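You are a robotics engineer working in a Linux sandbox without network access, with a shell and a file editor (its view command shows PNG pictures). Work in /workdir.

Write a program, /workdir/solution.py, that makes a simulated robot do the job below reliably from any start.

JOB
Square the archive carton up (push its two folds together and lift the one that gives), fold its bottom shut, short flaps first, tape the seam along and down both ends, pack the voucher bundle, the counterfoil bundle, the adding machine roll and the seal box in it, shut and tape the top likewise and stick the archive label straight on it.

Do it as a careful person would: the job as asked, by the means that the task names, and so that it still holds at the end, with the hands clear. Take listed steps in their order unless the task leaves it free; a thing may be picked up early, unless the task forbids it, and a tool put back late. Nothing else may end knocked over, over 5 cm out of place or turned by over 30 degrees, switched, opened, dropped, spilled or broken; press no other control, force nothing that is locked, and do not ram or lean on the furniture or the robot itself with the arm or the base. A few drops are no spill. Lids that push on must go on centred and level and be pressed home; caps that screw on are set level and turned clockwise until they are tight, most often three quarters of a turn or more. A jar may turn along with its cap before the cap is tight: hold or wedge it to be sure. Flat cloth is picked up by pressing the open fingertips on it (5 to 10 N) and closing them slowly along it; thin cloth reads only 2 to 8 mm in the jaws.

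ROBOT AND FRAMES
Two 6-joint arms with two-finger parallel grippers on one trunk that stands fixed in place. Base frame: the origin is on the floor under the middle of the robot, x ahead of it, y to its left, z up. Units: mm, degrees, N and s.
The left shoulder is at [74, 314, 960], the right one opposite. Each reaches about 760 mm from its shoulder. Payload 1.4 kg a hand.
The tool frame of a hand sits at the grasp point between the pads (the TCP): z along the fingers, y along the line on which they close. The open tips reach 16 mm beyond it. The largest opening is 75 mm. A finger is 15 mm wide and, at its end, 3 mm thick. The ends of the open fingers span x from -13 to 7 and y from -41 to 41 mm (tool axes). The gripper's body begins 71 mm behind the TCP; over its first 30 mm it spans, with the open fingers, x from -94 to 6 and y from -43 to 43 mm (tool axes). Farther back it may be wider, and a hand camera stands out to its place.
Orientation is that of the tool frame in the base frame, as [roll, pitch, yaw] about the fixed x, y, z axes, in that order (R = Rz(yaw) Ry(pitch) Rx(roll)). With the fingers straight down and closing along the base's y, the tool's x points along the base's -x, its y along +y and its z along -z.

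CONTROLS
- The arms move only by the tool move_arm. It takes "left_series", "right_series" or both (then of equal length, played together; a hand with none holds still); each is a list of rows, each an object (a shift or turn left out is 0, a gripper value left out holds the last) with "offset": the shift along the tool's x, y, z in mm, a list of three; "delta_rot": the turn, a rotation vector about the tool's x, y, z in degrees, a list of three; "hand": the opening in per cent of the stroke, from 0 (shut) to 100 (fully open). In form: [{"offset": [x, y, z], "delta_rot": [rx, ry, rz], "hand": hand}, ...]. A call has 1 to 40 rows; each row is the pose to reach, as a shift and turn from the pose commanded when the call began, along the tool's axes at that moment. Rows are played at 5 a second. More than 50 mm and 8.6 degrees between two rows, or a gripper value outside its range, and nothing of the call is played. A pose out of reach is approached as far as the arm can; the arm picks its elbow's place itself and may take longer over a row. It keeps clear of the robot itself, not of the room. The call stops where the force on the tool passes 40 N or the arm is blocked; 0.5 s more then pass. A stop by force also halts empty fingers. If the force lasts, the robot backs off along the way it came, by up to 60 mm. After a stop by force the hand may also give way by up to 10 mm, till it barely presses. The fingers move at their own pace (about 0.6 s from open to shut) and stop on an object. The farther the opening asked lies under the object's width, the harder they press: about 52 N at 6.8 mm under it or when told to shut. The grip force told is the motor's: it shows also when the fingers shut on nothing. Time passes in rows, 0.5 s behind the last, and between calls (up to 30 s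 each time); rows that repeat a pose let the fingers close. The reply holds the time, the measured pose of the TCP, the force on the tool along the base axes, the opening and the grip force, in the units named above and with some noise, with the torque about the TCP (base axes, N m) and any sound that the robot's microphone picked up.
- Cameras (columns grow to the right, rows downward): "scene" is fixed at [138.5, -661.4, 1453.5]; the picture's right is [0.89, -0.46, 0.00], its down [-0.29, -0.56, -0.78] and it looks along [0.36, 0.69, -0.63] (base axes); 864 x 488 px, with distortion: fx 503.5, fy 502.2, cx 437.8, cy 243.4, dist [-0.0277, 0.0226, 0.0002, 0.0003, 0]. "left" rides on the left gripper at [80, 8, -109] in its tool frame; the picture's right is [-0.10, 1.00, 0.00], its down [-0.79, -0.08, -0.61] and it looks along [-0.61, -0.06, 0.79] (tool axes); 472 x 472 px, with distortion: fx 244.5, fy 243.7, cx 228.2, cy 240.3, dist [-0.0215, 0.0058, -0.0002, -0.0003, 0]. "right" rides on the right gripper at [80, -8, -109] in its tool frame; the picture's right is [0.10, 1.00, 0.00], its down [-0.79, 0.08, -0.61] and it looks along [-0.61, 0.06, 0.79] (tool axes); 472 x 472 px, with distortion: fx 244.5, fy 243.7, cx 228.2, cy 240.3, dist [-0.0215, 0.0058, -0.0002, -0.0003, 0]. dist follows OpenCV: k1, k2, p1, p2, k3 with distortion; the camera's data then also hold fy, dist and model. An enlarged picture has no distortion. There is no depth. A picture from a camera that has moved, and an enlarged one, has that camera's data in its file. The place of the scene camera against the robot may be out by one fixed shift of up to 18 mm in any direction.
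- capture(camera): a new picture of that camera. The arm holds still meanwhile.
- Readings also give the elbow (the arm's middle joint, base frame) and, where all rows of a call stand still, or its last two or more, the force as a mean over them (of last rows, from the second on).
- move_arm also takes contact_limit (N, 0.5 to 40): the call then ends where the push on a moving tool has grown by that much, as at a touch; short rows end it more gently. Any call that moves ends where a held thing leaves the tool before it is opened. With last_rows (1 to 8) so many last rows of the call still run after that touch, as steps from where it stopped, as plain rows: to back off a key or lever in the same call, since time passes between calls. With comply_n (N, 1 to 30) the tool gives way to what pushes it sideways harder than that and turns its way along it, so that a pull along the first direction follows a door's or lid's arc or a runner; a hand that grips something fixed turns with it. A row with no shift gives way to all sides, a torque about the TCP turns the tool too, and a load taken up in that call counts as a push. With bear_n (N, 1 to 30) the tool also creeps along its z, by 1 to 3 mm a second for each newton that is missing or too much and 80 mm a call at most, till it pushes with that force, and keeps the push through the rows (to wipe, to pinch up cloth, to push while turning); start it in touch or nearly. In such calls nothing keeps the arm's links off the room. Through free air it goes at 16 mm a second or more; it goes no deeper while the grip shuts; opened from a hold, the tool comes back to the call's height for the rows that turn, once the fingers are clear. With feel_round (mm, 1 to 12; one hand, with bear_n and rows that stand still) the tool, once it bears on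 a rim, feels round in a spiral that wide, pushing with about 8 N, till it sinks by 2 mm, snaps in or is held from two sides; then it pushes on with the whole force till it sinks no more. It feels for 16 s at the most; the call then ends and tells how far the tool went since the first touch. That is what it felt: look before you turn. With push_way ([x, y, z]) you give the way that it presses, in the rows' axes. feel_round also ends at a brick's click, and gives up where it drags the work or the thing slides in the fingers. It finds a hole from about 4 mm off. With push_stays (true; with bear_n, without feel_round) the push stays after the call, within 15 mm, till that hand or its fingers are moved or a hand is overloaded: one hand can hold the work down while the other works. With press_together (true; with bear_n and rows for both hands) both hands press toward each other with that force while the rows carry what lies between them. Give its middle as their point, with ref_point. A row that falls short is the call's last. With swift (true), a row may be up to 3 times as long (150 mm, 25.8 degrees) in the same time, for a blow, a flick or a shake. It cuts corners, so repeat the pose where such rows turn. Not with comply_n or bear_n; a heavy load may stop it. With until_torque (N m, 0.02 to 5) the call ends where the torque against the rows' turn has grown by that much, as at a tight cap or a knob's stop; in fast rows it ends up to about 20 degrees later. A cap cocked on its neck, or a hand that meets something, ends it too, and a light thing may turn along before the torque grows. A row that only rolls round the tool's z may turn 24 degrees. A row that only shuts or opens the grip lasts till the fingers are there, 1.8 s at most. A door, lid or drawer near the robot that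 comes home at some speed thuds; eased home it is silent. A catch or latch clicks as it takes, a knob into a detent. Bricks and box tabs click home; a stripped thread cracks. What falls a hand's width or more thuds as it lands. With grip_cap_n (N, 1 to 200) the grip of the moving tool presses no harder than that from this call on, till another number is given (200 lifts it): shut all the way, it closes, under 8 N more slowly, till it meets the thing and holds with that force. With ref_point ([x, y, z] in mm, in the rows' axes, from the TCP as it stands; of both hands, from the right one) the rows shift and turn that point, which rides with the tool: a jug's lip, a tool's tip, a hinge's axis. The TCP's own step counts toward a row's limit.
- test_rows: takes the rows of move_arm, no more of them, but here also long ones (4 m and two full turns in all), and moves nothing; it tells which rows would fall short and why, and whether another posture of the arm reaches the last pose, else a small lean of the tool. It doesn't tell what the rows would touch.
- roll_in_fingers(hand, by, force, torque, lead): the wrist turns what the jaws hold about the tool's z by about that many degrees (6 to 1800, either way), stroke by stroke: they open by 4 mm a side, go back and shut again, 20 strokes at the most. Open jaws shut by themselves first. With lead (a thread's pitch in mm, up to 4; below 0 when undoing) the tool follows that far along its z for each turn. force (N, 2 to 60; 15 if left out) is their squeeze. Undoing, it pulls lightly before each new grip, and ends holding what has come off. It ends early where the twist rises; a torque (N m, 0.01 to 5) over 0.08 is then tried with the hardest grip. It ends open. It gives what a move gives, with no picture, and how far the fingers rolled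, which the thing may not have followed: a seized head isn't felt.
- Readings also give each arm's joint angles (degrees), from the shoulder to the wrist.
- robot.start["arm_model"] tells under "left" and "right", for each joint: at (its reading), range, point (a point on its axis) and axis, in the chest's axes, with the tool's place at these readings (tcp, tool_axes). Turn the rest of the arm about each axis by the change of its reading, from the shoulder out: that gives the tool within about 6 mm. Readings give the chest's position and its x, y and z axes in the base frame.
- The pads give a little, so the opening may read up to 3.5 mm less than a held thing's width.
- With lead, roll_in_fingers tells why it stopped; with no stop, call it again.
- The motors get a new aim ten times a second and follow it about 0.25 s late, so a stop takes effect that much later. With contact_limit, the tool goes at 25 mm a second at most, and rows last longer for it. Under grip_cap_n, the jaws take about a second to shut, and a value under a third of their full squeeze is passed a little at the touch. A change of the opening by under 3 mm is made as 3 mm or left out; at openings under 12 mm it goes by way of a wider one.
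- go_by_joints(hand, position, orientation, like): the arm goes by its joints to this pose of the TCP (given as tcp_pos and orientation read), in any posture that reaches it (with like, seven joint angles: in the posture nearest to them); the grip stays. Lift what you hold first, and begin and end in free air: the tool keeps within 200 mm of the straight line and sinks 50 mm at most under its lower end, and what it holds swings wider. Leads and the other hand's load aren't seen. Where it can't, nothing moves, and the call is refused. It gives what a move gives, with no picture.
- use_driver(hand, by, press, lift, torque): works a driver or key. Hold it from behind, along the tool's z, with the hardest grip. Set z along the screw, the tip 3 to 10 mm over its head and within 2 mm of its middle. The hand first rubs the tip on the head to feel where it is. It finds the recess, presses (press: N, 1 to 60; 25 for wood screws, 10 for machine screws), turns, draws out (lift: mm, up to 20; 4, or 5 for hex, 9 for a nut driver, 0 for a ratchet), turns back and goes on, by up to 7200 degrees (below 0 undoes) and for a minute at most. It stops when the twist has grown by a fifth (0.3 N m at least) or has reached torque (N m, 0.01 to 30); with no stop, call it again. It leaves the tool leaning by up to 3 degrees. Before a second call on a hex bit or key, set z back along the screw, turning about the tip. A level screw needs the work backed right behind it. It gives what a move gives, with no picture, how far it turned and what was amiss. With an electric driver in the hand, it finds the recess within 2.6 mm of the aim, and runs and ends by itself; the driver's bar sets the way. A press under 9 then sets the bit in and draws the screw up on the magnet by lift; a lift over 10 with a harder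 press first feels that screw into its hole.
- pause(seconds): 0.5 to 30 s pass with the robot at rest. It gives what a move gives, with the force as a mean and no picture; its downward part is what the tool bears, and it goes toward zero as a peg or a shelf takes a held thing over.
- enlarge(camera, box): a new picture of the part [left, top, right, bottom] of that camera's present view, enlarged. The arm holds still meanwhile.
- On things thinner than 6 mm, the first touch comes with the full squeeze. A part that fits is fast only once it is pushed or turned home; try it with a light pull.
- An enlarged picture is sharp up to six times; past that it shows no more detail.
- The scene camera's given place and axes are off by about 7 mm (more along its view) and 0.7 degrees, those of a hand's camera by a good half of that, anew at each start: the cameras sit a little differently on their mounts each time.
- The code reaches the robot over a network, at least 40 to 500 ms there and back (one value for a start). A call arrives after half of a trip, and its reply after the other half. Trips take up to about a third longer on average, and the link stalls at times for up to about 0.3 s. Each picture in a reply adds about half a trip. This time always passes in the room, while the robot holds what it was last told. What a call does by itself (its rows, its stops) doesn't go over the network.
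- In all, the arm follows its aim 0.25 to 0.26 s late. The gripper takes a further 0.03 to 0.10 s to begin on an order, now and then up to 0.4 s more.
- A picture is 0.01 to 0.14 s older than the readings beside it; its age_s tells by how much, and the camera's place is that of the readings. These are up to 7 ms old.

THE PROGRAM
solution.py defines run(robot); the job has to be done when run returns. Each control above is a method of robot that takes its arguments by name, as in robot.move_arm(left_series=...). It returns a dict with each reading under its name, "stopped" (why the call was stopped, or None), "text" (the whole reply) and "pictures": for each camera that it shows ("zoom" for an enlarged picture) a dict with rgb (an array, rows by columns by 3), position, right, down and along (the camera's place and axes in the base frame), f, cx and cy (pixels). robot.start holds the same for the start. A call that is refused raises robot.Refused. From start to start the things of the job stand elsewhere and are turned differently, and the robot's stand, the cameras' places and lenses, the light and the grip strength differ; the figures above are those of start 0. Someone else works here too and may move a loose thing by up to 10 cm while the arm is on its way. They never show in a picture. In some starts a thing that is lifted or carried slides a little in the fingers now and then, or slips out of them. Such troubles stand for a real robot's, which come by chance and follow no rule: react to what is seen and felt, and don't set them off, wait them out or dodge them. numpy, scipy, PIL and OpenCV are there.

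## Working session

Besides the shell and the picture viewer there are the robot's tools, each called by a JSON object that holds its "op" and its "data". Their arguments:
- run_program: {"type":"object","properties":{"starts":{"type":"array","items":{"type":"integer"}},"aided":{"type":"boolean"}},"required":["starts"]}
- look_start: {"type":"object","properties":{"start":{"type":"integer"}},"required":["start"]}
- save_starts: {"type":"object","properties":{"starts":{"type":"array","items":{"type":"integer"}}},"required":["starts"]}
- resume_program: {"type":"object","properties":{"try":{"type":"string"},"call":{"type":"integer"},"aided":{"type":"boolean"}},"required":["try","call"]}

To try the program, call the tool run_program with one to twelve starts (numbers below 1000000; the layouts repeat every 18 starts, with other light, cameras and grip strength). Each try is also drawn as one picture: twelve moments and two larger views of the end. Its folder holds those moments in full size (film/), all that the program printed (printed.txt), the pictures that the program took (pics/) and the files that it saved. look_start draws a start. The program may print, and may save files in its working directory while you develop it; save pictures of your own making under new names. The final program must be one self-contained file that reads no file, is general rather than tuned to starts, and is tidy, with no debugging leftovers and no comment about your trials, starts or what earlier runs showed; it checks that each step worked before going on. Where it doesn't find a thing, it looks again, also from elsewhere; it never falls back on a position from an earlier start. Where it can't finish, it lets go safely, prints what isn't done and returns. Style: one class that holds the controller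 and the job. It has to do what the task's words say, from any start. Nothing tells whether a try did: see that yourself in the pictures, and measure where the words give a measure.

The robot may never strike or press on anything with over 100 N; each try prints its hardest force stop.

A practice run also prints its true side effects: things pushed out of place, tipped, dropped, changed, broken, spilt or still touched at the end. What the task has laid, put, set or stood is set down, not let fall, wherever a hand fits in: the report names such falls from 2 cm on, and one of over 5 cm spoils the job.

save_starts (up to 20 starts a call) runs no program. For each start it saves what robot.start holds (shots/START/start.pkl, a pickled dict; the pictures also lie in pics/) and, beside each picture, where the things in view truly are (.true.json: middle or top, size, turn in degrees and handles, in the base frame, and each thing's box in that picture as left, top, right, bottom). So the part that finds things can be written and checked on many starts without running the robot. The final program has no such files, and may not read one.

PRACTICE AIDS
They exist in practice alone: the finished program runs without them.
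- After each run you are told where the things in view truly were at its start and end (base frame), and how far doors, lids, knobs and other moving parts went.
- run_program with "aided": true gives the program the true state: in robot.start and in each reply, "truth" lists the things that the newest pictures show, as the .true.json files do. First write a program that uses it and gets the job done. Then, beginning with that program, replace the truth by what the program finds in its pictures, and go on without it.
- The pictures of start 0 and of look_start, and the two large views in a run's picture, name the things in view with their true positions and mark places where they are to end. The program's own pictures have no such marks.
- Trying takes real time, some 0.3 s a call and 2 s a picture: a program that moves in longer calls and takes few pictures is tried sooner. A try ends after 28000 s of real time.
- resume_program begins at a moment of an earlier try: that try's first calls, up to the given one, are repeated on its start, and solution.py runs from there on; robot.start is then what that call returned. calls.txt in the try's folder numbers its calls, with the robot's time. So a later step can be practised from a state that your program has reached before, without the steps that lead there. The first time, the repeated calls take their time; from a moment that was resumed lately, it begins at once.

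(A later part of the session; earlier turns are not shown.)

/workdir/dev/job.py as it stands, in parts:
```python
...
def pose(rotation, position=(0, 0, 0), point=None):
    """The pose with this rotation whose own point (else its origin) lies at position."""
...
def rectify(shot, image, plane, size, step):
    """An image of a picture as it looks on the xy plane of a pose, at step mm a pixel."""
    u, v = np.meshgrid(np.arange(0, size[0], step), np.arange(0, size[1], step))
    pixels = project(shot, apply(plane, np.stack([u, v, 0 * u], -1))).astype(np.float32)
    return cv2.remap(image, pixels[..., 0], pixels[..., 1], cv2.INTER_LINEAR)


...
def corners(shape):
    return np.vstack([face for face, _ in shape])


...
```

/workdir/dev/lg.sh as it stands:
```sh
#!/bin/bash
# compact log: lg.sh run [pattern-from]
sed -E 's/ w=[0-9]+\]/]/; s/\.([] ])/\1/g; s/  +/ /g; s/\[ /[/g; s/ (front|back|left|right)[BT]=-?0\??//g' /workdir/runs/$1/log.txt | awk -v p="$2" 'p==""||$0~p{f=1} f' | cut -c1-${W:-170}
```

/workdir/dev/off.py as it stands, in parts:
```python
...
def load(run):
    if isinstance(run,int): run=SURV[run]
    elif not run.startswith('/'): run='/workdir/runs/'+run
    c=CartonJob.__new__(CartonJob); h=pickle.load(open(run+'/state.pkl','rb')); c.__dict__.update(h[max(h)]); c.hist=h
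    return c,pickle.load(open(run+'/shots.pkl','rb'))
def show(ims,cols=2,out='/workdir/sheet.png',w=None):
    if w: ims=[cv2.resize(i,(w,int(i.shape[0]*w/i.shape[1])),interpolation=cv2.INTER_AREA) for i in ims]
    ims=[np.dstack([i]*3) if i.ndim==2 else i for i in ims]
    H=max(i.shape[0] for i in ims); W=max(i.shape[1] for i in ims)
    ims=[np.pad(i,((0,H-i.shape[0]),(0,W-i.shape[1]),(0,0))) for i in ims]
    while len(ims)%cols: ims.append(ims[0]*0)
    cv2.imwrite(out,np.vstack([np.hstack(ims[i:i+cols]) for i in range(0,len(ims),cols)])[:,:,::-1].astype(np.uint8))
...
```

{"op": "run_program", "data": {"starts": [110,112,123,132,141,142,146,148], "aided": true}}

```text
start 110: the program ran to its end; ended at 1025 s after 467 calls; force stops 0; side effects: none; picture: runs/096_start110/film.png
truly, at the start (base frame, mm): archive carton middle [495.0, 0.0, 752.0], turned -84.0 degrees; voucher bundle middle [424.0, 219.0, 776.0], turned -88.0 degrees; archive carton inside top [456.0, -4.0, 828.0], turned -84.0 degrees; counterfoil bundle middle [622.0, 226.0, 774.0], turned -88.0 degrees; adding machine roll middle [522.0, 267.0, 781.0], turned -88.0 degrees; seal box middle [525.0, 179.0, 777.0], turned -88.0 degrees; archive label middle [442.0, -396.0, 837.0], turned -90.0 degrees; archive carton back bottom flap middle [427.0, -158.0, 761.0], turned to 0.0 degrees (shut 90.0, open 0.0); archive carton right bottom flap middle [434.0, -192.0, 754.0], turned to -0.0 degrees (shut 90.0, open 0.0); archive carton front bottom flap middle [412.0, -9.0, 752.0], turned to 0.0 degrees (shut 90.0, open 0.0); archive carton left bottom flap middle [412.0, 27.0, 758.0], turned to 0.0 degrees (shut 90.0, open 0.0); archive carton back wall middle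 [510.0, -149.0, 761.0], turned to 178.0 degrees (shut 90.0, open 0.0); archive carton right wall middle [514.0, -184.0, 754.0], turned to 2.0 degrees (shut 90.0, open 0.0); archive carton left wall middle [492.0, 35.0, 758.0], turned to 2.0 degrees (shut 90.0, open 0.0); archive carton back top flap middle [594.0, -141.0, 761.0], turned to 0.0 degrees (shut 90.0, open 0.0); archive carton right top flap middle [593.0, -176.0, 754.0], turned to -0.0 degrees (shut 90.0, open 0.0)
truly, at the end (base frame, mm): archive carton middle [548.0, -29.0, 797.0], turned -92.0 degrees; archive label middle [504.0, -26.0, 845.0], turned -2.0 degrees; label feeder middle [470.0, -396.0, 799.0], turned -90.0 degrees; tape board middle [524.0, -466.0, 764.0], turned -90.0 degrees; archive carton right wall middle [467.0, -142.0, 797.0], turned to 87.4 degrees (shut 90.0, open 0.0); goods board middle [526.0, 223.0, 764.0], turned -88.0 degrees; red tape gun middle [587.0, -470.0, 791.0], turned -91.0 degrees; archive carton right top flap middle [467.0, -104.0, 839.0], turned to 89.9 degrees (shut 90.0, open 0.0); archive carton left wall middle [474.0, 82.0, 797.0], turned to 87.4 degrees (shut 90.0, open 0.0); archive carton back top flap middle [432.0, -32.0, 843.0], turned to 90.2 degrees (shut 90.0, open 0.0); archive carton left top flap middle [474.0, 44.0, 839.0], turned to 89.9 degrees (shut 90.0, open 0.0); archive carton back wall middle [394.0, -31.0, 797.0], turned to 92.6 degrees (shut 90.0, open 0.0); archive carton front top flap middle [509.0, -28.0, 843.0], turned to 90.3 degrees (shut 90.0, open 0.0)
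truly, parts that move: archive carton back bottom flap turns from 90 (shut) to 0 (open) degrees: 0 at the start, -7.9 to 90.4 on the way, 90 at the end; archive carton right bottom flap turns from 90 (shut) to 0 (open) degrees: -0 at the start, -0 to 159.4 on the way, 89.7 at the end; archive carton front bottom flap turns from 90 (shut) to 0 (open) degrees: 0 at the start, 0 to 90.4 on the way, 90 at the end; archive carton left bottom flap turns from 90 (shut) to 0 (open) degrees: 0 at the start, 0 to 161.9 on the way, 89.7 at the end; archive carton back wall turns from 90 (shut) to 0 (open) degrees: 178 at the start, 45 to 178 on the way, 92.6 at the end; archive carton right wall turns from 90 (shut) to 0 (open) degrees: 2 at the start, 2 to 135 on the way, 87.4 at the end; archive carton left wall turns from 90 (shut) to 0 (open) degrees: 2 at the start, 2 to 135 on the way, 87.4 at the end; archive carton back top flap turns from 90 (shut) to 0 (open) degrees: 0 at the start, 0 to 90.3 on the way, 90.2 at the end
Trouble: the fingers missed the flap

start 112: the program ran to its end; ended at 834 s after 466 calls; force stops 0; side effects: none; picture: runs/096_start112/film.png
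truly, at the start (base frame, mm): voucher bundle middle [443.0, 370.0, 776.0], turned -90.0 degrees; archive carton inside top [490.0, 140.0, 828.0], turned -90.0 degrees; counterfoil bundle middle [641.0, 370.0, 774.0], turned -90.0 degrees; adding machine roll middle [542.0, 414.0, 781.0], turned -90.0 degrees; seal box middle [542.0, 326.0, 777.0], turned -90.0 degrees; archive label middle [463.0, -250.0, 837.0], turned -90.0 degrees; archive carton back bottom flap middle [446.0, -10.0, 761.0], turned to 0.0 degrees (shut 90.0, open 0.0); archive carton right bottom flap middle [450.0, -45.0, 754.0], turned to -0.0 degrees (shut 90.0, open 0.0); archive carton front bottom flap middle [446.0, 140.0, 752.0], turned to 0.0 degrees (shut 90.0, open 0.0); archive carton back wall middle [530.0, -10.0, 761.0], turned to 178.0 degrees (shut 90.0, open 0.0); archive carton right wall middle [530.0, -45.0, 754.0], turned to 2.0 degrees (shut 90.0, open 0.0); archive carton left bottom flap middle [450.0, 175.0, 758.0], turned to 0.0 degrees (shut 90.0, open 0.0); label feeder middle [489.0, -250.0, 799.0], turned -90.0 degrees; archive carton left wall middle [530.0, 175.0, 758.0], turned to 2.0 degrees (shut 90.0, open 0.0); archive carton back top flap middle [614.0, -10.0, 761.0], turned to 0.0 degrees (shut 90.0, open 0.0); archive carton right top flap middle [610.0, -45.0, 754.0], turned to -0.0 degrees (shut 90.0, open 0.0)
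truly, at the end (base frame, mm): archive carton middle [565.0, -10.0, 797.0], turned -91.0 degrees; archive label middle [519.0, -6.0, 845.0], turned 0.0 degrees; label feeder middle [489.0, -250.0, 799.0], turned -90.0 degrees; goods board middle [545.0, 370.0, 764.0], turned -90.0 degrees; tape board middle [545.0, -320.0, 764.0], turned -90.0 degrees; red tape gun middle [613.0, -324.0, 791.0], turned -88.0 degrees; archive carton right wall middle [486.0, -124.0, 797.0], turned to 87.4 degrees (shut 90.0, open 0.0); archive carton right top flap middle [485.0, -85.0, 839.0], turned to 90.0 degrees (shut 90.0, open 0.0); archive carton left wall middle [490.0, 100.0, 797.0], turned to 87.4 degrees (shut 90.0, open 0.0); archive carton left top flap middle [491.0, 62.0, 839.0], turned to 89.9 degrees (shut 90.0, open 0.0); archive carton right bottom flap middle [485.0, -85.0, 755.0], turned to 89.7 degrees (shut 90.0, open 0.0); archive carton back top flap middle [449.0, -14.0, 843.0], turned to 90.2 degrees (shut 90.0, open 0.0); archive carton back wall middle [411.0, -14.0, 797.0], turned to 92.6 degrees (shut 90.0, open 0.0); archive carton front top flap middle [527.0, -9.0, 843.0], turned to 90.3 degrees (shut 90.0, open 0.0); stationery drawer middle [514.0, 100.0, 637.0], slid to 0.0 (shut 0.0, open 270.0)
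truly, parts that move: archive carton back bottom flap turns from 90 (shut) to 0 (open) degrees: 0 at the start, -6.7 to 90.3 on the way, 90 at the end; archive carton right bottom flap turns from 90 (shut) to 0 (open) degrees: -0 at the start, -0 to 159.7 on the way, 89.7 at the end; archive carton front bottom flap turns from 90 (shut) to 0 (open) degrees: 0 at the start, 0 to 90.4 on the way, 90 at the end; archive carton back wall turns from 90 (shut) to 0 (open) degrees: 178 at the start, 45 to 178 on the way, 92.6 at the end; archive carton right wall turns from 90 (shut) to 0 (open) degrees: 2 at the start, 2 to 135 on the way, 87.4 at the end; archive carton left bottom flap turns from 90 (shut) to 0 (open) degrees: 0 at the start, 0 to 163.9 on the way, 89.7 at the end; archive carton left wall turns from 90 (shut) to 0 (open) degrees: 2 at the start, 2 to 135 on the way, 87.4 at the end; archive carton back top flap turns from 90 (shut) to 0 (open) degrees: 0 at the start, -1.3 to 90.3 on the way, 90.2 at the end

start 123: the program ran to its end; ended at 907 s after 482 calls; force stops 0; side effects: none; picture: runs/096_start123/film.png
truly, at the start (base frame, mm): archive carton middle [500.0, 95.0, 752.0], turned -71.0 degrees; voucher bundle middle [469.0, 326.0, 776.0], turned -93.0 degrees; archive carton inside top [462.0, 82.0, 828.0], turned -71.0 degrees; counterfoil bundle middle [666.0, 316.0, 774.0], turned -93.0 degrees; adding machine roll middle [570.0, 365.0, 781.0], turned -93.0 degrees; seal box middle [565.0, 277.0, 777.0], turned -93.0 degrees; archive label middle [443.0, -292.0, 837.0], turned -91.0 degrees; archive carton front bottom flap middle [421.0, 67.0, 752.0], turned to 0.0 degrees (shut 90.0, open 0.0);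 archive carton left bottom flap middle [413.0, 102.0, 758.0], turned to 0.0 degrees (shut 90.0, open 0.0); archive carton back bottom flap middle [469.0, -74.0, 761.0], turned to 0.0 degrees (shut 90.0, open 0.0); archive carton right bottom flap middle [484.0, -106.0, 754.0], turned to -0.0 degrees (shut 90.0, open 0.0); archive carton left wall middle [488.0, 128.0, 758.0], turned to 2.0 degrees (shut 90.0, open 0.0); archive carton back wall middle [549.0, -47.0, 761.0], turned to 178.0 degrees (shut 90.0, open 0.0); label feeder middle [469.0, -292.0, 799.0], turned -91.0 degrees; goods board middle [570.0, 321.0, 764.0], turned -93.0 degrees; archive carton left top flap middle [564.0, 154.0, 758.0], turned to 0.0 degrees (shut 90.0, open 0.0)
truly, at the end (base frame, mm): archive carton middle [549.0, -38.0, 797.0], turned -92.0 degrees; archive label middle [505.0, -39.0, 845.0], turned -2.0 degrees; label feeder middle [469.0, -292.0, 799.0], turned -91.0 degrees; tape board middle [524.0, -363.0, 764.0], turned -91.0 degrees; red tape gun middle [586.0, -367.0, 791.0], turned -91.0 degrees; archive carton right wall middle [468.0, -150.0, 797.0], turned to 87.4 degrees (shut 90.0, open 0.0); goods board middle [570.0, 321.0, 764.0], turned -93.0 degrees; archive carton right top flap middle [468.0, -112.0, 839.0], turned to 89.9 degrees (shut 90.0, open 0.0); archive carton back top flap middle [433.0, -40.0, 843.0], turned to 90.2 degrees (shut 90.0, open 0.0); archive carton left wall middle [476.0, 73.0, 797.0], turned to 87.4 degrees (shut 90.0, open 0.0); archive carton back wall middle [395.0, -39.0, 797.0], turned to 92.6 degrees (shut 90.0, open 0.0); archive carton left top flap middle [476.0, 35.0, 839.0], turned to 89.8 degrees (shut 90.0, open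 0.0); archive carton front top flap middle [511.0, -37.0, 843.0], turned to 90.1 degrees (shut 90.0, open 0.0); archive carton front bottom flap middle [511.0, -37.0, 752.0], turned to 90.0 degrees (shut 90.0, open 0.0)
truly, parts that move: archive carton front bottom flap turns from 90 (shut) to 0 (open) degrees: 0 at the start, 0 to 90.4 on the way, 90 at the end; archive carton left bottom flap turns from 90 (shut) to 0 (open) degrees: 0 at the start, 0 to 162.6 on the way, 89.7 at the end; archive carton back bottom flap turns from 90 (shut) to 0 (open) degrees: 0 at the start, -7.5 to 90.4 on the way, 90 at the end; archive carton right bottom flap turns from 90 (shut) to 0 (open) degrees: -0 at the start, -0 to 162.2 on the way, 89.7 at the end; archive carton left wall turns from 90 (shut) to 0 (open) degrees: 2 at the start, 2 to 135 on the way, 87.4 at the end; archive carton back wall turns from 90 (shut) to 0 (open) degrees: 178 at the start, 45 to 178 on the way, 92.6 at the end; archive carton left top flap turns from 90 (shut) to 0 (open) degrees: 0 at the start, -1.5 to 107 on the way, 89.8 at the end; archive carton front top flap turns from 90 (shut) to 0 (open) degrees: 0 at the start, -6 to 90.3 on the way, 90.1 at the end

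start 132: the program ran to its end; ended at 595 s after 331 calls; force stops 0; side effects: none; picture: runs/096_start132/film.png
truly, at the start (base frame, mm): archive carton middle [480.0, 90.0, 752.0], turned -90.0 degrees; voucher bundle middle [393.0, 320.0, 776.0], turned -90.0 degrees; archive carton inside top [440.0, 90.0, 828.0], turned -90.0 degrees; counterfoil bundle middle [591.0, 320.0, 774.0], turned -90.0 degrees; adding machine roll middle [492.0, 364.0, 781.0], turned -90.0 degrees; seal box middle [492.0, 276.0, 777.0], turned -90.0 degrees; archive label middle [413.0, -300.0, 837.0], turned -90.0 degrees; archive carton back bottom flap middle [396.0, -60.0, 761.0], turned to 0.0 degrees (shut 90.0, open 0.0); archive carton right bottom flap middle [400.0, -95.0, 754.0], turned to -0.0 degrees (shut 90.0, open 0.0); archive carton left bottom flap middle [400.0, 125.0, 758.0], turned to 0.0 degrees (shut 90.0, open 0.0); archive carton front bottom flap middle [396.0, 90.0, 752.0], turned to 0.0 degrees (shut 90.0, open 0.0); archive carton back wall middle [480.0, -60.0, 761.0], turned to 178.0 degrees (shut 90.0, open 0.0); goods board middle [495.0, 320.0, 764.0], turned -90.0 degrees; archive carton right wall middle [480.0, -95.0, 754.0], turned to 2.0 degrees (shut 90.0, open 0.0); archive carton left wall middle [480.0, 125.0, 758.0], turned to 2.0 degrees (shut 90.0, open 0.0); label feeder middle [439.0, -300.0, 799.0], turned -90.0 degrees
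truly, at the end (base frame, mm): archive carton middle [509.0, -28.0, 797.0], turned -90.0 degrees; voucher bundle middle [467.0, -21.0, 771.0], turned 91.0 degrees; archive carton inside top [432.0, -28.0, 758.0], turned -90.0 degrees; counterfoil bundle middle [406.0, -25.0, 769.0], turned -89.0 degrees; adding machine roll middle [466.0, -29.0, 804.0], turned 94.0 degrees; seal box middle [569.0, 335.0, 777.0], turned -91.0 degrees; archive label middle [413.0, -300.0, 837.0], turned -90.0 degrees; goods board middle [495.0, 320.0, 764.0], turned -90.0 degrees; label feeder middle [439.0, -300.0, 799.0], turned -90.0 degrees; tape board middle [495.0, -370.0, 764.0], turned -90.0 degrees; archive carton right top flap middle [432.0, -143.0, 877.0], turned to -0.0 degrees (shut 90.0, open 0.0); red tape gun middle [556.0, -375.0, 791.0], turned -89.0 degrees; archive carton right wall middle [432.0, -143.0, 797.0], turned to 87.4 degrees (shut 90.0, open 0.0); archive carton left top flap middle [431.0, 80.0, 877.0], turned to 0.0 degrees (shut 90.0, open 0.0); archive carton left wall middle [431.0, 80.0, 797.0], turned to 87.4 degrees (shut 90.0, open 0.0); archive carton right bottom flap middle [430.0, -105.0, 756.0], turned to 89.9 degrees (shut 90.0, open 0.0)
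truly, parts that move: archive carton back bottom flap turns from 90 (shut) to 0 (open) degrees: 0 at the start, -7.7 to 90.3 on the way, 90.2 at the end; archive carton right bottom flap turns from 90 (shut) to 0 (open) degrees: -0 at the start, -0 to 159.9 on the way, 89.9 at the end; archive carton left bottom flap turns from 90 (shut) to 0 (open) degrees: 0 at the start, 0 to 160.7 on the way, 89.9 at the end; archive carton front bottom flap turns from 90 (shut) to 0 (open) degrees: 0 at the start, 0 to 90.3 on the way, 90.2 at the end; archive carton back wall turns from 90 (shut) to 0 (open) degrees: 178 at the start, 45 to 178 on the way, 92.6 at the end; archive carton right wall turns from 90 (shut) to 0 (open) degrees: 2 at the start, 2 to 135 on the way, 87.4 at the end; archive carton left wall turns from 90 (shut) to 0 (open) degrees: 2 at the start, 2 to 135 on the way, 87.4 at the end; archive carton left top flap turns from 90 (shut) to 0 (open) degrees: 0 at the start, 0 to 0 on the way, 0 at the end
Trouble: the fingers missed the seal box
Trouble: the seal box is not to be seen
Trouble: the seal box is not to be seen
FAIL in pack RuntimeError('the seal box is not to be seen')

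start 141: the program ran to its end; ended at 1220 s after 546 calls; force stops 0; side effects: none; picture: runs/096_start141/film.png
truly, at the start (base frame, mm): archive carton middle [500.0, 95.0, 752.0], turned -71.0 degrees; voucher bundle middle [469.0, 326.0, 776.0], turned -93.0 degrees; archive carton inside top [462.0, 82.0, 828.0], turned -71.0 degrees; counterfoil bundle middle [666.0, 316.0, 774.0], turned -93.0 degrees; adding machine roll middle [570.0, 365.0, 781.0], turned -93.0 degrees; seal box middle [565.0, 277.0, 777.0], turned -93.0 degrees; archive label middle [443.0, -292.0, 837.0], turned -91.0 degrees; archive carton back bottom flap middle [469.0, -74.0, 761.0], turned to 0.0 degrees (shut 90.0, open 0.0); archive carton front bottom flap middle [421.0, 67.0, 752.0], turned to 0.0 degrees (shut 90.0, open 0.0); archive carton left bottom flap middle [413.0, 102.0, 758.0], turned to 0.0 degrees (shut 90.0, open 0.0); archive carton right bottom flap middle [484.0, -106.0, 754.0], turned to -0.0 degrees (shut 90.0, open 0.0); archive carton back wall middle [549.0, -47.0, 761.0], turned to 178.0 degrees (shut 90.0, open 0.0); archive carton left wall middle [488.0, 128.0, 758.0], turned to 2.0 degrees (shut 90.0, open 0.0); label feeder middle [469.0, -292.0, 799.0], turned -91.0 degrees; archive carton back top flap middle [628.0, -20.0, 761.0], turned to 0.0 degrees (shut 90.0, open 0.0); archive carton front top flap middle [579.0, 122.0, 752.0], turned to 0.0 degrees (shut 90.0, open 0.0)
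truly, at the end (base frame, mm): archive carton middle [546.0, -37.0, 797.0], turned -92.0 degrees; archive label middle [501.0, -32.0, 845.0], turned -2.0 degrees; label feeder middle [469.0, -292.0, 799.0], turned -91.0 degrees; tape board middle [524.0, -363.0, 764.0], turned -91.0 degrees; red tape gun middle [587.0, -362.0, 791.0], turned -91.0 degrees; archive carton right wall middle [464.0, -148.0, 797.0], turned to 87.5 degrees (shut 90.0, open 0.0); goods board middle [570.0, 321.0, 764.0], turned -93.0 degrees; archive carton right top flap middle [464.0, -110.0, 838.0], turned to 92.3 degrees (shut 90.0, open 0.0); archive carton left wall middle [473.0, 75.0, 797.0], turned to 87.5 degrees (shut 90.0, open 0.0); archive carton back top flap middle [430.0, -38.0, 843.0], turned to 90.1 degrees (shut 90.0, open 0.0); archive carton back wall middle [392.0, -37.0, 797.0], turned to 92.5 degrees (shut 90.0, open 0.0); archive carton left top flap middle [473.0, 37.0, 839.0], turned to 89.8 degrees (shut 90.0, open 0.0); archive carton front top flap middle [507.0, -35.0, 843.0], turned to 90.1 degrees (shut 90.0, open 0.0); archive carton back bottom flap middle [430.0, -38.0, 752.0], turned to 90.0 degrees (shut 90.0, open 0.0)
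truly, parts that move: archive carton back bottom flap turns from 90 (shut) to 0 (open) degrees: 0 at the start, -7.1 to 90.4 on the way, 90 at the end; archive carton front bottom flap turns from 90 (shut) to 0 (open) degrees: 0 at the start, 0 to 90.4 on the way, 90 at the end; archive carton left bottom flap turns from 90 (shut) to 0 (open) degrees: 0 at the start, 0 to 163.1 on the way, 89.7 at the end; archive carton right bottom flap turns from 90 (shut) to 0 (open) degrees: -0 at the start, -0 to 162.8 on the way, 89.8 at the end; archive carton back wall turns from 90 (shut) to 0 (open) degrees: 178 at the start, 45 to 178 on the way, 92.5 at the end; archive carton left wall turns from 90 (shut) to 0 (open) degrees: 2 at the start, 2 to 135 on the way, 87.5 at the end; archive carton back top flap turns from 90 (shut) to 0 (open) degrees: 0 at the start, -0.3 to 90.3 on the way, 90.1 at the end; archive carton front top flap turns from 90 (shut) to 0 (open) degrees: 0 at the start, -6.5 to 90.3 on the way, 90.1 at the end

start 142: the program ran to its end; ended at 831 s after 451 calls; force stops 0; side effects: none; picture: runs/096_start142/film.png
truly, at the start (base frame, mm): archive carton middle [480.0, -10.0, 752.0], turned -90.0 degrees; voucher bundle middle [394.0, 282.0, 776.0], turned -99.0 degrees; archive carton inside top [440.0, -10.0, 828.0], turned -90.0 degrees; counterfoil bundle middle [590.0, 251.0, 774.0], turned -99.0 degrees; seal box middle [485.0, 223.0, 777.0], turned -99.0 degrees; archive label middle [413.0, -400.0, 837.0], turned -90.0 degrees; label feeder middle [439.0, -400.0, 799.0], turned -90.0 degrees; tape board middle [495.0, -470.0, 764.0], turned -90.0 degrees; red tape gun middle [559.0, -472.0, 791.0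], turned -90.0 degrees; archive carton right bottom flap middle [400.0, -195.0, 754.0], turned to -0.0 degrees (shut 90.0, open 0.0); archive carton back bottom flap middle [396.0, -160.0, 761.0], turned to 0.0 degrees (shut 90.0, open 0.0); goods board middle [495.0, 266.0, 764.0], turned -99.0 degrees; archive carton back wall middle [480.0, -160.0, 761.0], turned to 178.0 degrees (shut 90.0, open 0.0)
truly, at the end (base frame, mm): archive carton middle [523.0, -25.0, 797.0], turned -91.0 degrees; archive label middle [482.0, -27.0, 846.0], turned -1.0 degrees; label feeder middle [439.0, -400.0, 799.0], turned -90.0 degrees; tape board middle [495.0, -470.0, 764.0], turned -90.0 degrees; goods board middle [495.0, 266.0, 764.0], turned -99.0 degrees; red tape gun middle [557.0, -474.0, 791.0], turned -90.0 degrees; archive carton right wall middle [444.0, -139.0, 797.0], turned to 87.4 degrees (shut 90.0, open 0.0); archive carton right top flap middle [443.0, -101.0, 839.0], turned to 90.9 degrees (shut 90.0, open 0.0); archive carton left wall middle [448.0, 85.0, 797.0], turned to 87.4 degrees (shut 90.0, open 0.0); archive carton left top flap middle [449.0, 47.0, 839.0], turned to 89.9 degrees (shut 90.0, open 0.0); archive carton back top flap middle [408.0, -29.0, 843.0], turned to 90.2 degrees (shut 90.0, open 0.0); archive carton back wall middle [370.0, -29.0, 797.0], turned to 92.6 degrees (shut 90.0, open 0.0); archive carton front top flap middle [485.0, -24.0, 843.0], turned to 90.2 degrees (shut 90.0, open 0.0); archive carton back bottom flap middle [408.0, -29.0, 752.0], turned to 90.0 degrees (shut 90.0, open 0.0)
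truly, parts that move: archive carton right bottom flap turns from 90 (shut) to 0 (open) degrees: -0 at the start, -0 to 164.3 on the way, 89.9 at the end; archive carton back bottom flap turns from 90 (shut) to 0 (open) degrees: 0 at the start, -6.4 to 90.4 on the way, 90 at the end; archive carton back wall turns from 90 (shut) to 0 (open) degrees: 178 at the start, 45 to 178 on the way, 92.6 at the end; archive carton left bottom flap turns from 90 (shut) to 0 (open) degrees: 0 at the start, 0 to 163.9 on the way, 89.7 at the end; archive carton front bottom flap turns from 90 (shut) to 0 (open) degrees: 0 at the start, 0 to 90.4 on the way, 90 at the end; archive carton left wall turns from 90 (shut) to 0 (open) degrees: 2 at the start, 2 to 92.7 on the way, 87.4 at the end; archive carton back top flap turns from 90 (shut) to 0 (open) degrees: 0 at the start, 0 to 90.3 on the way, 90.2 at the end; archive carton right wall turns from 90 (shut) to 0 (open) degrees: 2 at the start, 2 to 135 on the way, 87.4 at the end

start 146: the program ran to its end; ended at 969 s after 469 calls; force stops 0; side effects: none; picture: runs/096_start146/film.png
truly, at the start (base frame, mm): archive carton middle [495.0, 0.0, 752.0], turned -84.0 degrees; voucher bundle middle [424.0, 219.0, 776.0], turned -88.0 degrees; archive carton inside top [456.0, -4.0, 828.0], turned -84.0 degrees; counterfoil bundle middle [622.0, 226.0, 774.0], turned -88.0 degrees; adding machine roll middle [522.0, 267.0, 781.0], turned -88.0 degrees; seal box middle [525.0, 179.0, 777.0], turned -88.0 degrees; archive label middle [442.0, -396.0, 837.0], turned -90.0 degrees; archive carton back bottom flap middle [427.0, -158.0, 761.0], turned to 0.0 degrees (shut 90.0, open 0.0); archive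 carton right bottom flap middle [434.0, -192.0, 754.0], turned to -0.0 degrees (shut 90.0, open 0.0); archive carton front bottom flap middle [412.0, -9.0, 752.0], turned to 0.0 degrees (shut 90.0, open 0.0); archive carton left bottom flap middle [412.0, 27.0, 758.0], turned to 0.0 degrees (shut 90.0, open 0.0); archive carton back wall middle [510.0, -149.0, 761.0], turned to 178.0 degrees (shut 90.0, open 0.0); archive carton right wall middle [514.0, -184.0, 754.0], turned to 2.0 degrees (shut 90.0, open 0.0); archive carton left wall middle [492.0, 35.0, 758.0], turned to 2.0 degrees (shut 90.0, open 0.0); archive carton back top flap middle [594.0, -141.0, 761.0], turned to 0.0 degrees (shut 90.0, open 0.0); archive carton right top flap middle [593.0, -176.0, 754.0], turned to -0.0 degrees (shut 90.0, open 0.0)
truly, at the end (base frame, mm): archive carton middle [545.0, -34.0, 797.0], turned -92.0 degrees; archive label middle [501.0, -32.0, 846.0], turned -2.0 degrees; label feeder middle [469.0, -396.0, 799.0], turned -90.0 degrees; tape board middle [524.0, -466.0, 764.0], turned -90.0 degrees; archive carton right wall middle [464.0, -146.0, 797.0], turned to 87.4 degrees (shut 90.0, open 0.0); goods board middle [526.0, 223.0, 764.0], turned -88.0 degrees; archive carton right top flap middle [464.0, -108.0, 839.0], turned to 90.0 degrees (shut 90.0, open 0.0); red tape gun middle [588.0, -471.0, 791.0], turned -90.0 degrees; archive carton right bottom flap middle [464.0, -108.0, 755.0], turned to 89.7 degrees (shut 90.0, open 0.0); archive carton left wall middle [473.0, 78.0, 797.0], turned to 87.4 degrees (shut 90.0, open 0.0); archive carton back top flap middle [430.0, -36.0, 843.0], turned to 90.2 degrees (shut 90.0, open 0.0); archive carton left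 top flap middle [473.0, 39.0, 839.0], turned to 89.9 degrees (shut 90.0, open 0.0); archive carton back wall middle [392.0, -34.0, 797.0], turned to 92.6 degrees (shut 90.0, open 0.0); archive carton front top flap middle [507.0, -33.0, 843.0], turned to 90.3 degrees (shut 90.0, open 0.0)
truly, parts that move: archive carton back bottom flap turns from 90 (shut) to 0 (open) degrees: 0 at the start, -6.4 to 90.4 on the way, 90 at the end; archive carton right bottom flap turns from 90 (shut) to 0 (open) degrees: -0 at the start, -0 to 162.1 on the way, 89.7 at the end; archive carton front bottom flap turns from 90 (shut) to 0 (open) degrees: 0 at the start, 0 to 90.4 on the way, 90 at the end; archive carton left bottom flap turns from 90 (shut) to 0 (open) degrees: 0 at the start, 0 to 164.4 on the way, 89.7 at the end; archive carton back wall turns from 90 (shut) to 0 (open) degrees: 178 at the start, 45 to 178 on the way, 92.6 at the end; archive carton right wall turns from 90 (shut) to 0 (open) degrees: 2 at the start, 2 to 135 on the way, 87.4 at the end; archive carton left wall turns from 90 (shut) to 0 (open) degrees: 2 at the start, 2 to 135 on the way, 87.4 at the end; archive carton back top flap turns from 90 (shut) to 0 (open) degrees: 0 at the start, -0.2 to 90.3 on the way, 90.2 at the end
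Trouble: the fingers missed the flap

start 148: the program ran to its end; ended at 846 s after 480 calls; force stops 0; side effects: none; picture: runs/096_start148/film.png
truly, at the start (base frame, mm): archive carton middle [530.0, 140.0, 752.0], turned -90.0 degrees; voucher bundle middle [443.0, 370.0, 776.0], turned -90.0 degrees; archive carton inside top [490.0, 140.0, 828.0], turned -90.0 degrees; counterfoil bundle middle [641.0, 370.0, 774.0], turned -90.0 degrees; adding machine roll middle [542.0, 414.0, 781.0], turned -90.0 degrees; seal box middle [542.0, 326.0, 777.0], turned -90.0 degrees; archive label middle [463.0, -250.0, 837.0], turned -90.0 degrees; archive carton back bottom flap middle [446.0, -10.0, 761.0], turned to 0.0 degrees (shut 90.0, open 0.0); archive carton right bottom flap middle [450.0, -45.0, 754.0], turned to -0.0 degrees (shut 90.0, open 0.0); archive carton front bottom flap middle [446.0, 140.0, 752.0], turned to 0.0 degrees (shut 90.0, open 0.0); archive carton back wall middle [530.0, -10.0, 761.0], turned to 178.0 degrees (shut 90.0, open 0.0); archive carton left bottom flap middle [450.0, 175.0, 758.0], turned to 0.0 degrees (shut 90.0, open 0.0); label feeder middle [489.0, -250.0, 799.0], turned -90.0 degrees; archive carton left wall middle [530.0, 175.0, 758.0], turned to 2.0 degrees (shut 90.0, open 0.0); archive carton back top flap middle [614.0, -10.0, 761.0], turned to 0.0 degrees (shut 90.0, open 0.0); stationery drawer middle [514.0, 100.0, 637.0], slid to 0.0 (shut 0.0, open 270.0)
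truly, at the end (base frame, mm): archive carton middle [566.0, -13.0, 797.0], turned -91.0 degrees; archive label middle [521.0, -11.0, 845.0], turned 0.0 degrees; label feeder middle [489.0, -250.0, 799.0], turned -90.0 degrees; goods board middle [545.0, 370.0, 764.0], turned -90.0 degrees; tape board middle [545.0, -320.0, 764.0], turned -90.0 degrees; red tape gun middle [609.0, -322.0, 791.0], turned -88.0 degrees; archive carton right wall middle [487.0, -127.0, 797.0], turned to 87.4 degrees (shut 90.0, open 0.0); archive carton right top flap middle [486.0, -89.0, 839.0], turned to 90.0 degrees (shut 90.0, open 0.0); archive carton left wall middle [491.0, 97.0, 797.0], turned to 87.4 degrees (shut 90.0, open 0.0); archive carton left top flap middle [492.0, 59.0, 839.0], turned to 89.9 degrees (shut 90.0, open 0.0); archive carton back top flap middle [450.0, -18.0, 843.0], turned to 90.2 degrees (shut 90.0, open 0.0); archive carton back wall middle [412.0, -17.0, 797.0], turned to 92.6 degrees (shut 90.0, open 0.0); archive carton front top flap middle [528.0, -12.0, 843.0], turned to 90.3 degrees (shut 90.0, open 0.0)
truly, parts that move: archive carton back bottom flap turns from 90 (shut) to 0 (open) degrees: 0 at the start, -6.3 to 90.3 on the way, 90 at the end; archive carton right bottom flap turns from 90 (shut) to 0 (open) degrees: -0 at the start, -0 to 160.2 on the way, 89.8 at the end; archive carton front bottom flap turns from 90 (shut) to 0 (open) degrees: 0 at the start, 0 to 90.3 on the way, 90 at the end; archive carton back wall turns from 90 (shut) to 0 (open) degrees: 178 at the start, 45 to 178 on the way, 92.6 at the end; archive carton left bottom flap turns from 90 (shut) to 0 (open) degrees: 0 at the start, 0 to 161.7 on the way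, 89.7 at the end; archive carton left wall turns from 90 (shut) to 0 (open) degrees: 2 at the start, 2 to 135 on the way, 87.4 at the end; archive carton back top flap turns from 90 (shut) to 0 (open) degrees: 0 at the start, -1.5 to 90.3 on the way, 90.2 at the end; stationery drawer slides from 0 (shut) to 270 (open) mm: 0 at the start, 0 to 0 on the way, 0 at the end
Trouble: stopped in row 4 (left hand): the held thing left the tool; the commanded pose is now the measured one
```

```bash
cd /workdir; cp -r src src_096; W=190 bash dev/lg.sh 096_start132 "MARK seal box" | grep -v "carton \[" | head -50
```

```text
[284 t=528] MARK seal box
[285 t=533] travel hover 5s l p[503 270 855] q[4 55 52 75 92 3] dq1 r p[347 -377 952] q[-15 10 100 65 90 -0] dq0
[287 t=533] score 0.45 0 from guess [3 1.2]
[287 t=533] FOUND seal box 0 [498.7 275 762 ] -0.5 err [6.7 -1 ] -0.5 age 0
[288 t=536] travel hover 2s l p[506 273 856] q[4 56 50 75 92 4] dq0
[289 t=537] grasp:1299 l p[506 273 837] lag[-1 2 -3] F[-1 1 1] o60 d4
[290 t=538] grasp:1302 l p[505 274 822] lag[0 1 -1] F[-5 1 -1] o60 d4
[291 t=539] grasp:1302 l p[505 277 789] lag[0 -2 -0] F[-1 -1 1] o60 d4
[292 t=540] grasp:1302 l p[505 275 789] lag[0 0 -0] F[-0 0 -0] o60 d4
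[293 t=544] TROUBLE RuntimeError: the fingers missed the seal box [('pack_good', 78), ('pack_good', 1386), ('take_good', 1354)]
[294 t=546] let_go:1010 l p[504 276 785] lag[0 -0 1] F[-0 -0 1] o0 d3
[295 t=548] let_go:1014 l p[493 277 868] lag[1 -1 7] F[1 1 -1] o0 d4
[295 t=548] MARK seal box
[296 t=549] travel hover 1s l p[504 275 855] q[4 56 50 76 92 4] dq1
[298 t=549] score 0.26 0 from guess [87 1.5]
[299 t=553] travel attempt 4s l p[409 350 902] q[-21 5 127 22 51 -49] dq0
[301 t=553] score 0.31 0 from guess [97 3.5]
[302 t=557] travel attempt 4s l p[478 388 905] q[-23 44 67 85 46 -108] dq1
[304 t=557] score 0.34 0 from guess [98.8 0.9]
[305 t=561] travel attempt 3s l p[444 378 901] q[-24 26 97 56 44 -84] dq1
[307 t=561] score 0.34 0 from guess [97.7 2.6]
[307 t=561] TROUBLE RuntimeError: the seal box is not to be seen [('pack_good', 78), ('pack_good', 1386), ('take_good', 1350)]
[307 t=561] MARK seal box
[308 t=566] travel hover 5s l p[505 275 856] q[4 56 51 75 92 4] dq1
[310 t=566] score 0.36 0 from guess [93.5 0 ]
[311 t=570] travel attempt 4s l p[409 350 903] q[-21 5 127 22 51 -49] dq0
[313 t=570] score 0.31 0 from guess [96.9 4.4]
[314 t=574] travel attempt 4s l p[478 389 904] q[-24 44 66 85 46 -108] dq0
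[316 t=574] score 0.34 0 from guess [99.1 0.9]
[317 t=578] travel attempt 3s l p[444 378 901] q[-24 26 97 56 44 -84] dq0
[319 t=578] score 0.33 0 from guess [97.5 3.4]
[319 t=578] TROUBLE RuntimeError: the seal box is not to be seen [('pack_good', 78), ('pack_good', 1386), ('take_good', 1350)]
[319 t=578] MARK seal box
[320 t=583] travel hover 5s l p[505 275 855] q[4 56 51 75 92 4] dq1
[322 t=583] score 0.30 0 from guess [93.6 1.2]
[323 t=587] travel attempt 5s l p[409 350 902] q[-21 5 127 22 51 -49] dq0
[325 t=587] score 0.30 0 from guess [86.5 28.4]
[326 t=592] travel attempt 4s l p[478 388 904] q[-23 44 67 84 46 -108] dq1
[328 t=592] score 0.35 0 from guess [99.1 1.7]
[329 t=595] travel attempt 3s l p[444 377 901] q[-24 26 98 56 44 -84] dq0
[331 t=595] score 0.33 0 from guess [97.9 4.3]
[331 t=595] FAIL Traceback (most recent call last):
 File "/workdir/dev/wrap.py", line 84, in go
 s.mark(f.__name__); f(); done.append(f.__name__)
 ~^^
 File "/workdir/dev/job.py", line 1392, in pack
 self.persist(self.pack_good, name)
 ~~~~~~~~~~~~^^^^^^^^^^^^^^^^^^^^^^
 File "/workdir/dev/job.py", line 1001, in persist
 action(*arguments)
```

```bash
cd /workdir; for s in 110 112 123 141 142 146 148; do echo "== $s"; grep -E "MARK|TAPE|TROUBLE|FAIL|SLIDE" runs/096_start$s/log.txt | sed -E 's/ w=[0-9]+\]/]/; s/  +/ /g; s/RuntimeError: //' | awk '/MARK/{printf "%s%s:%s ", $1,"",$4; next} {print ""; print substr($0,1,170)}' | grep -v '^$' | cut -c1-260; done
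```

```text
== 110
[0:look_round [30:square_up [71:stand_tube 
[75 t=187] TROUBLE the fingers missed the flap [('<lambda>', 1128), ('upend', 1121)]
[92:fold_bottom [120:tape_bottom [130:take_gun 
[140 t=327] SLIDE roller [0.4 1.9 6.8] turn -2.0 score 0.38
[146 t=342] SLIDE roller [ 0.4 -1.1 0. ] turn 0.0 score 0.32
[194 t=434] TAPE [97.7 94.8 79. 71.9 65.4 67.9 nan 93.2]
[204 t=457] TAPE [188. 91.8 70.5 73.7 84.2 82.1 109.8 57.1]
[204:turn_over [225:pack [225:voucher [248:counterfoil [272:adding [295:seal [318:fold_top [349:tape_top [359:take_gun 
[368 t=817] SLIDE roller [ 0.7 0.8 10.1] turn -3.0 score 0.39
[374 t=833] SLIDE roller [ 0.3 0.4 -3.4] turn 1.0 score 0.34
[423 t=926] TAPE [87. 85.5 82.9 75.8 71.4 73.8 nan 90.5]
[433 t=949] TAPE [ 76.2 89.2 69. 76.7 85.9 80.1 107. 84.5]
[433:stick_label [467:END 
== 112
[0:look_round [30:square_up [71:stand_tube [82:fold_bottom [110:tape_bottom [120:take_gun 
[130 t=243] SLIDE roller [-1.2 0.4 -3.3] turn 1.0 score 0.40
[136 t=257] SLIDE roller [ 1. -1.5 -3.4] turn 1.0 score 0.33
[184 t=331] TAPE [88.4 86. 82.7 76.5 72.2 67.6 nan 88.5]
[194 t=351] TAPE [92.7 64.8 69.3 76.8 85.1 88.8 45.7 80.4]
[194:turn_over [215:pack [215:voucher [238:counterfoil [271:adding [294:seal [317:fold_top [348:tape_top [358:take_gun 
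[368 t=668] SLIDE roller [1.1 0.4 6.8] turn -2.0 score 0.37
[374 t=681] SLIDE roller [-1. -1.1 -6.7] turn 2.0 score 0.36
[422 t=755] TAPE [ 91.6 89.5 83.2 80.9 77.6 64.2 nan 104.1]
[432 t=774] TAPE [61.2 67.3 73.9 83. 85.3 88.5 57.2 81.9]
[432:stick_label [466:END 
== 123
[0:look_round [30:square_up [83:stand_tube [94:fold_bottom [122:tape_bottom [132:take_gun 
[142 t=276] SLIDE roller [-0. 0.8 -0. ] turn 0.0 score 0.42
[148 t=291] SLIDE roller [-2.3 -0.7 -0. ] turn 0.0 score 0.35
[198 t=373] TAPE [94.3 86.9 80.8 73.4 64.2 74.5 nan 97.3]
[208 t=394] TAPE [138.2 100.1 78.1 77.5 81.6 85.4 87.9 90.4]
[208:turn_over [229:pack [229:voucher [253:counterfoil [286:adding [310:seal [333:fold_top [364:tape_top [374:take_gun 
[384 t=730] SLIDE roller [0.8 1.1 6.8] turn -2.0 score 0.43
[390 t=745] SLIDE roller [-3.4 0.7 -0.1] turn 0.0 score 0.39
[438 t=823] TAPE [99.2 90. 77. 72. 63.2 71.5 nan 95.9]
[448 t=844] TAPE [ 93.8 103.3 91.7 78.5 81.3 82.4 97.4 107.2]
[448:stick_label [482:END 
== 141
[0:look_round [30:square_up [83:stand_tube [94:fold_bottom [122:tape_bottom [132:take_gun 
[142 t=332] SLIDE roller [ 2.9 0.7 10.3] turn -3.0 score 0.38
[148 t=349] SLIDE roller [-0.1 -0.8 -3.4] turn 1.0 score 0.39
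[198 t=447] TAPE [88.4 86.1 79.2 74.3 6.9 20.9 nan 98.1]
[198:take_gun 
[208 t=468] SLIDE roller [-3.5 -0. -9.9] turn 3.0 score 0.39
[214 t=485] SLIDE roller [ 3. -1.1 6.7] turn -2.0 score 0.35
[262 t=578] TAPE [ 88.9 86.6 78.2 73.5 65.6 76.6 nan 104.5]
[272 t=603] TAPE [115. 98.1 85.7 68.4 79.4 81.1 79.3 88.1]
[272:turn_over [293:pack [293:voucher [317:counterfoil [350:adding [374:seal [397:fold_top [428:tape_top [438:take_gun 
[448 t=1006] SLIDE roller [-3.8 0. -9.9] turn 3.0 score 0.39
[454 t=1022] SLIDE roller [ 3.8 -1.1 6.7] turn -2.0 score 0.38
[502 t=1117] TAPE [ 93.6 92.3 78. 73.4 66. 71.1 nan 103.7]
[512 t=1141] TAPE [ 97.9 101.5 85.5 76.4 82.2 84.2 83.8 92. ]
[512:stick_label [546:END 
== 142
[0:look_round [30:square_up [59:stand_tube [71:fold_bottom [100:tape_bottom [110:take_gun 
[120 t=239] SLIDE roller [-1.8 -0.8 3.3] turn -1.0 score 0.42
[126 t=252] SLIDE roller [-0.4 1.5 6.7] turn -2.0 score 0.47
[174 t=328] TAPE [88.3 87.7 84.6 82.7 77.9 70.4 nan 73.2]
[184 t=348] TAPE [117.5 78.9 83.2 81.9 85.5 84.4 48.8 63.1]
[184:turn_over [205:pack [205:voucher [228:counterfoil [255:adding [279:seal [302:fold_top [333:tape_top [343:take_gun 
[353 t=659] SLIDE roller [-0.7 -0.4 0. ] turn 0.0 score 0.43
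[359 t=673] SLIDE roller [-0.3 0.4 3.4] turn -1.0 score 0.47
[407 t=749] TAPE [90.2 85.6 86.3 83. 80.8 76.5 nan 80.9]
[417 t=768] TAPE [81.2 80.6 80.7 86.1 88.1 85.9 31.1 82.4]
[417:stick_label [451:END 
== 146
[0:look_round [30:square_up [71:stand_tube 
[75 t=177] TROUBLE the fingers missed the flap [('<lambda>', 1128), ('upend', 1121)]
[92:fold_bottom [122:tape_bottom [132:take_gun 
[142 t=316] SLIDE roller [ 0.6 0. 13.5] turn -4.0 score 0.48
[148 t=331] SLIDE roller [-1.9 0.4 -0.1] turn -0.0 score 0.39
[196 t=416] TAPE [ 93.2 98.4 72.5 65.3 55.2 70.1 nan 106.5]
[206 t=438] TAPE [147.7 109.6 67.9 62. 78.1 94.7 76.6 67.7]
[206:turn_over [227:pack [227:voucher [250:counterfoil [274:adding [297:seal [320:fold_top [351:tape_top [361:take_gun 
[371 t=775] SLIDE roller [-0.1 -0.4 10.1] turn -3.0 score 0.48
[377 t=790] SLIDE roller [-1.5 0.8 -0.1] turn -0.0 score 0.44
[425 t=876] TAPE [94.8 98.9 79.9 73.1 62.1 69. nan 95. ]
[435 t=898] TAPE [104.4 109.2 65.4 70.8 79.8 79.7 67.3 91.2]
[435:stick_label [469:END 
== 148
[0:look_round [30:square_up [71:stand_tube [82:fold_bottom [110:tape_bottom [120:take_gun 
[130 t=244] SLIDE roller [-0.7 -1.1 3.4] turn -1.0 score 0.44
[136 t=258] SLIDE roller [3. 0.4 3.5] turn -1.0 score 0.39
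[184 t=332] TAPE [ 90.5 98. 84.3 76.7 68.5 56.8 nan 108.4]
[194 t=353] TAPE [120.1 112.5 72.3 78.8 87.3 82.7 72.9 95. ]
[194:turn_over [215:pack [215:voucher [239:counterfoil 
[259 t=479] TROUBLE stopped in row 4 (left hand): the held thing left the tool; the commanded pose is now the measured one [('pack_good', 78), ('pack_good', 1386), ('take
[259:counterfoil [284:adding [307:seal [330:fold_top [361:tape_top [371:take_gun 
[381 t=680] SLIDE roller [ 1.8 -1.5 -3.4] turn 1.0 score 0.48
[387 t=694] SLIDE roller [ 0.7 -0.4 -0. ] turn -0.0 score 0.42
[436 t=768] TAPE [104.1 86.3 79.8 82.9 66.8 56.3 nan 108.6]
[446 t=787] TAPE [63.7 97.3 69. 77. 84.9 82.3 87.2 84.3]
[446:stick_label [480:END 
```

```bash
cd /workdir; cat > /tmp/sb.py <<'E'
import sys; sys.path.insert(0,'/workdir/dev')
from off import *
c,shots=load('096_start132'); F=pickle.load(open('/workdir/runs/096_start132/finds.pkl','rb'))
ims=[]
for n,ns,options,turn,r in F:
    sh=options[0][0]
    if n>200 and len(ns)<=2 and len(options)==1 and np.ptp(corners(sh),axis=0)[1]<150 and len(sh)>1 and n<308:
        s=[s for s in shots if s.n==ns[0]][0]; h=corners(sh)[:,2].max()
        im=rectify(s,s.rgb,r[2]@pose(np.diag([1.,-1,-1]),(-70,40,h)),(140,80),.35)
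        im=(255*(im/255.)**.8).astype(np.uint8)
        cv2.putText(im,f'{n} {r[0]:.2f}',(5,20),0,.6,(255,255,0),1); ims.append(im)
        print(n,c.white['left'],np.median(im[100:130,60:110].reshape(-1,3),axis=0))
show(ims,4)
E
python /tmp/sb.py
```

```text
218 [202. 200. 190.] [216. 169. 104.]
241 [202. 200. 190.] [152. 199. 242.]
264 [202. 200. 190.] [170.5 156.  121. ]
287 [202. 200. 190.] [106. 112.  87.]
298 [202. 200. 190.] [41. 64. 39.]
301 [202. 200. 190.] [48. 76. 47.]
304 [202. 200. 190.] [ 95.  126.   94.5]
307 [202. 200. 190.] [55. 85. 54.]
```

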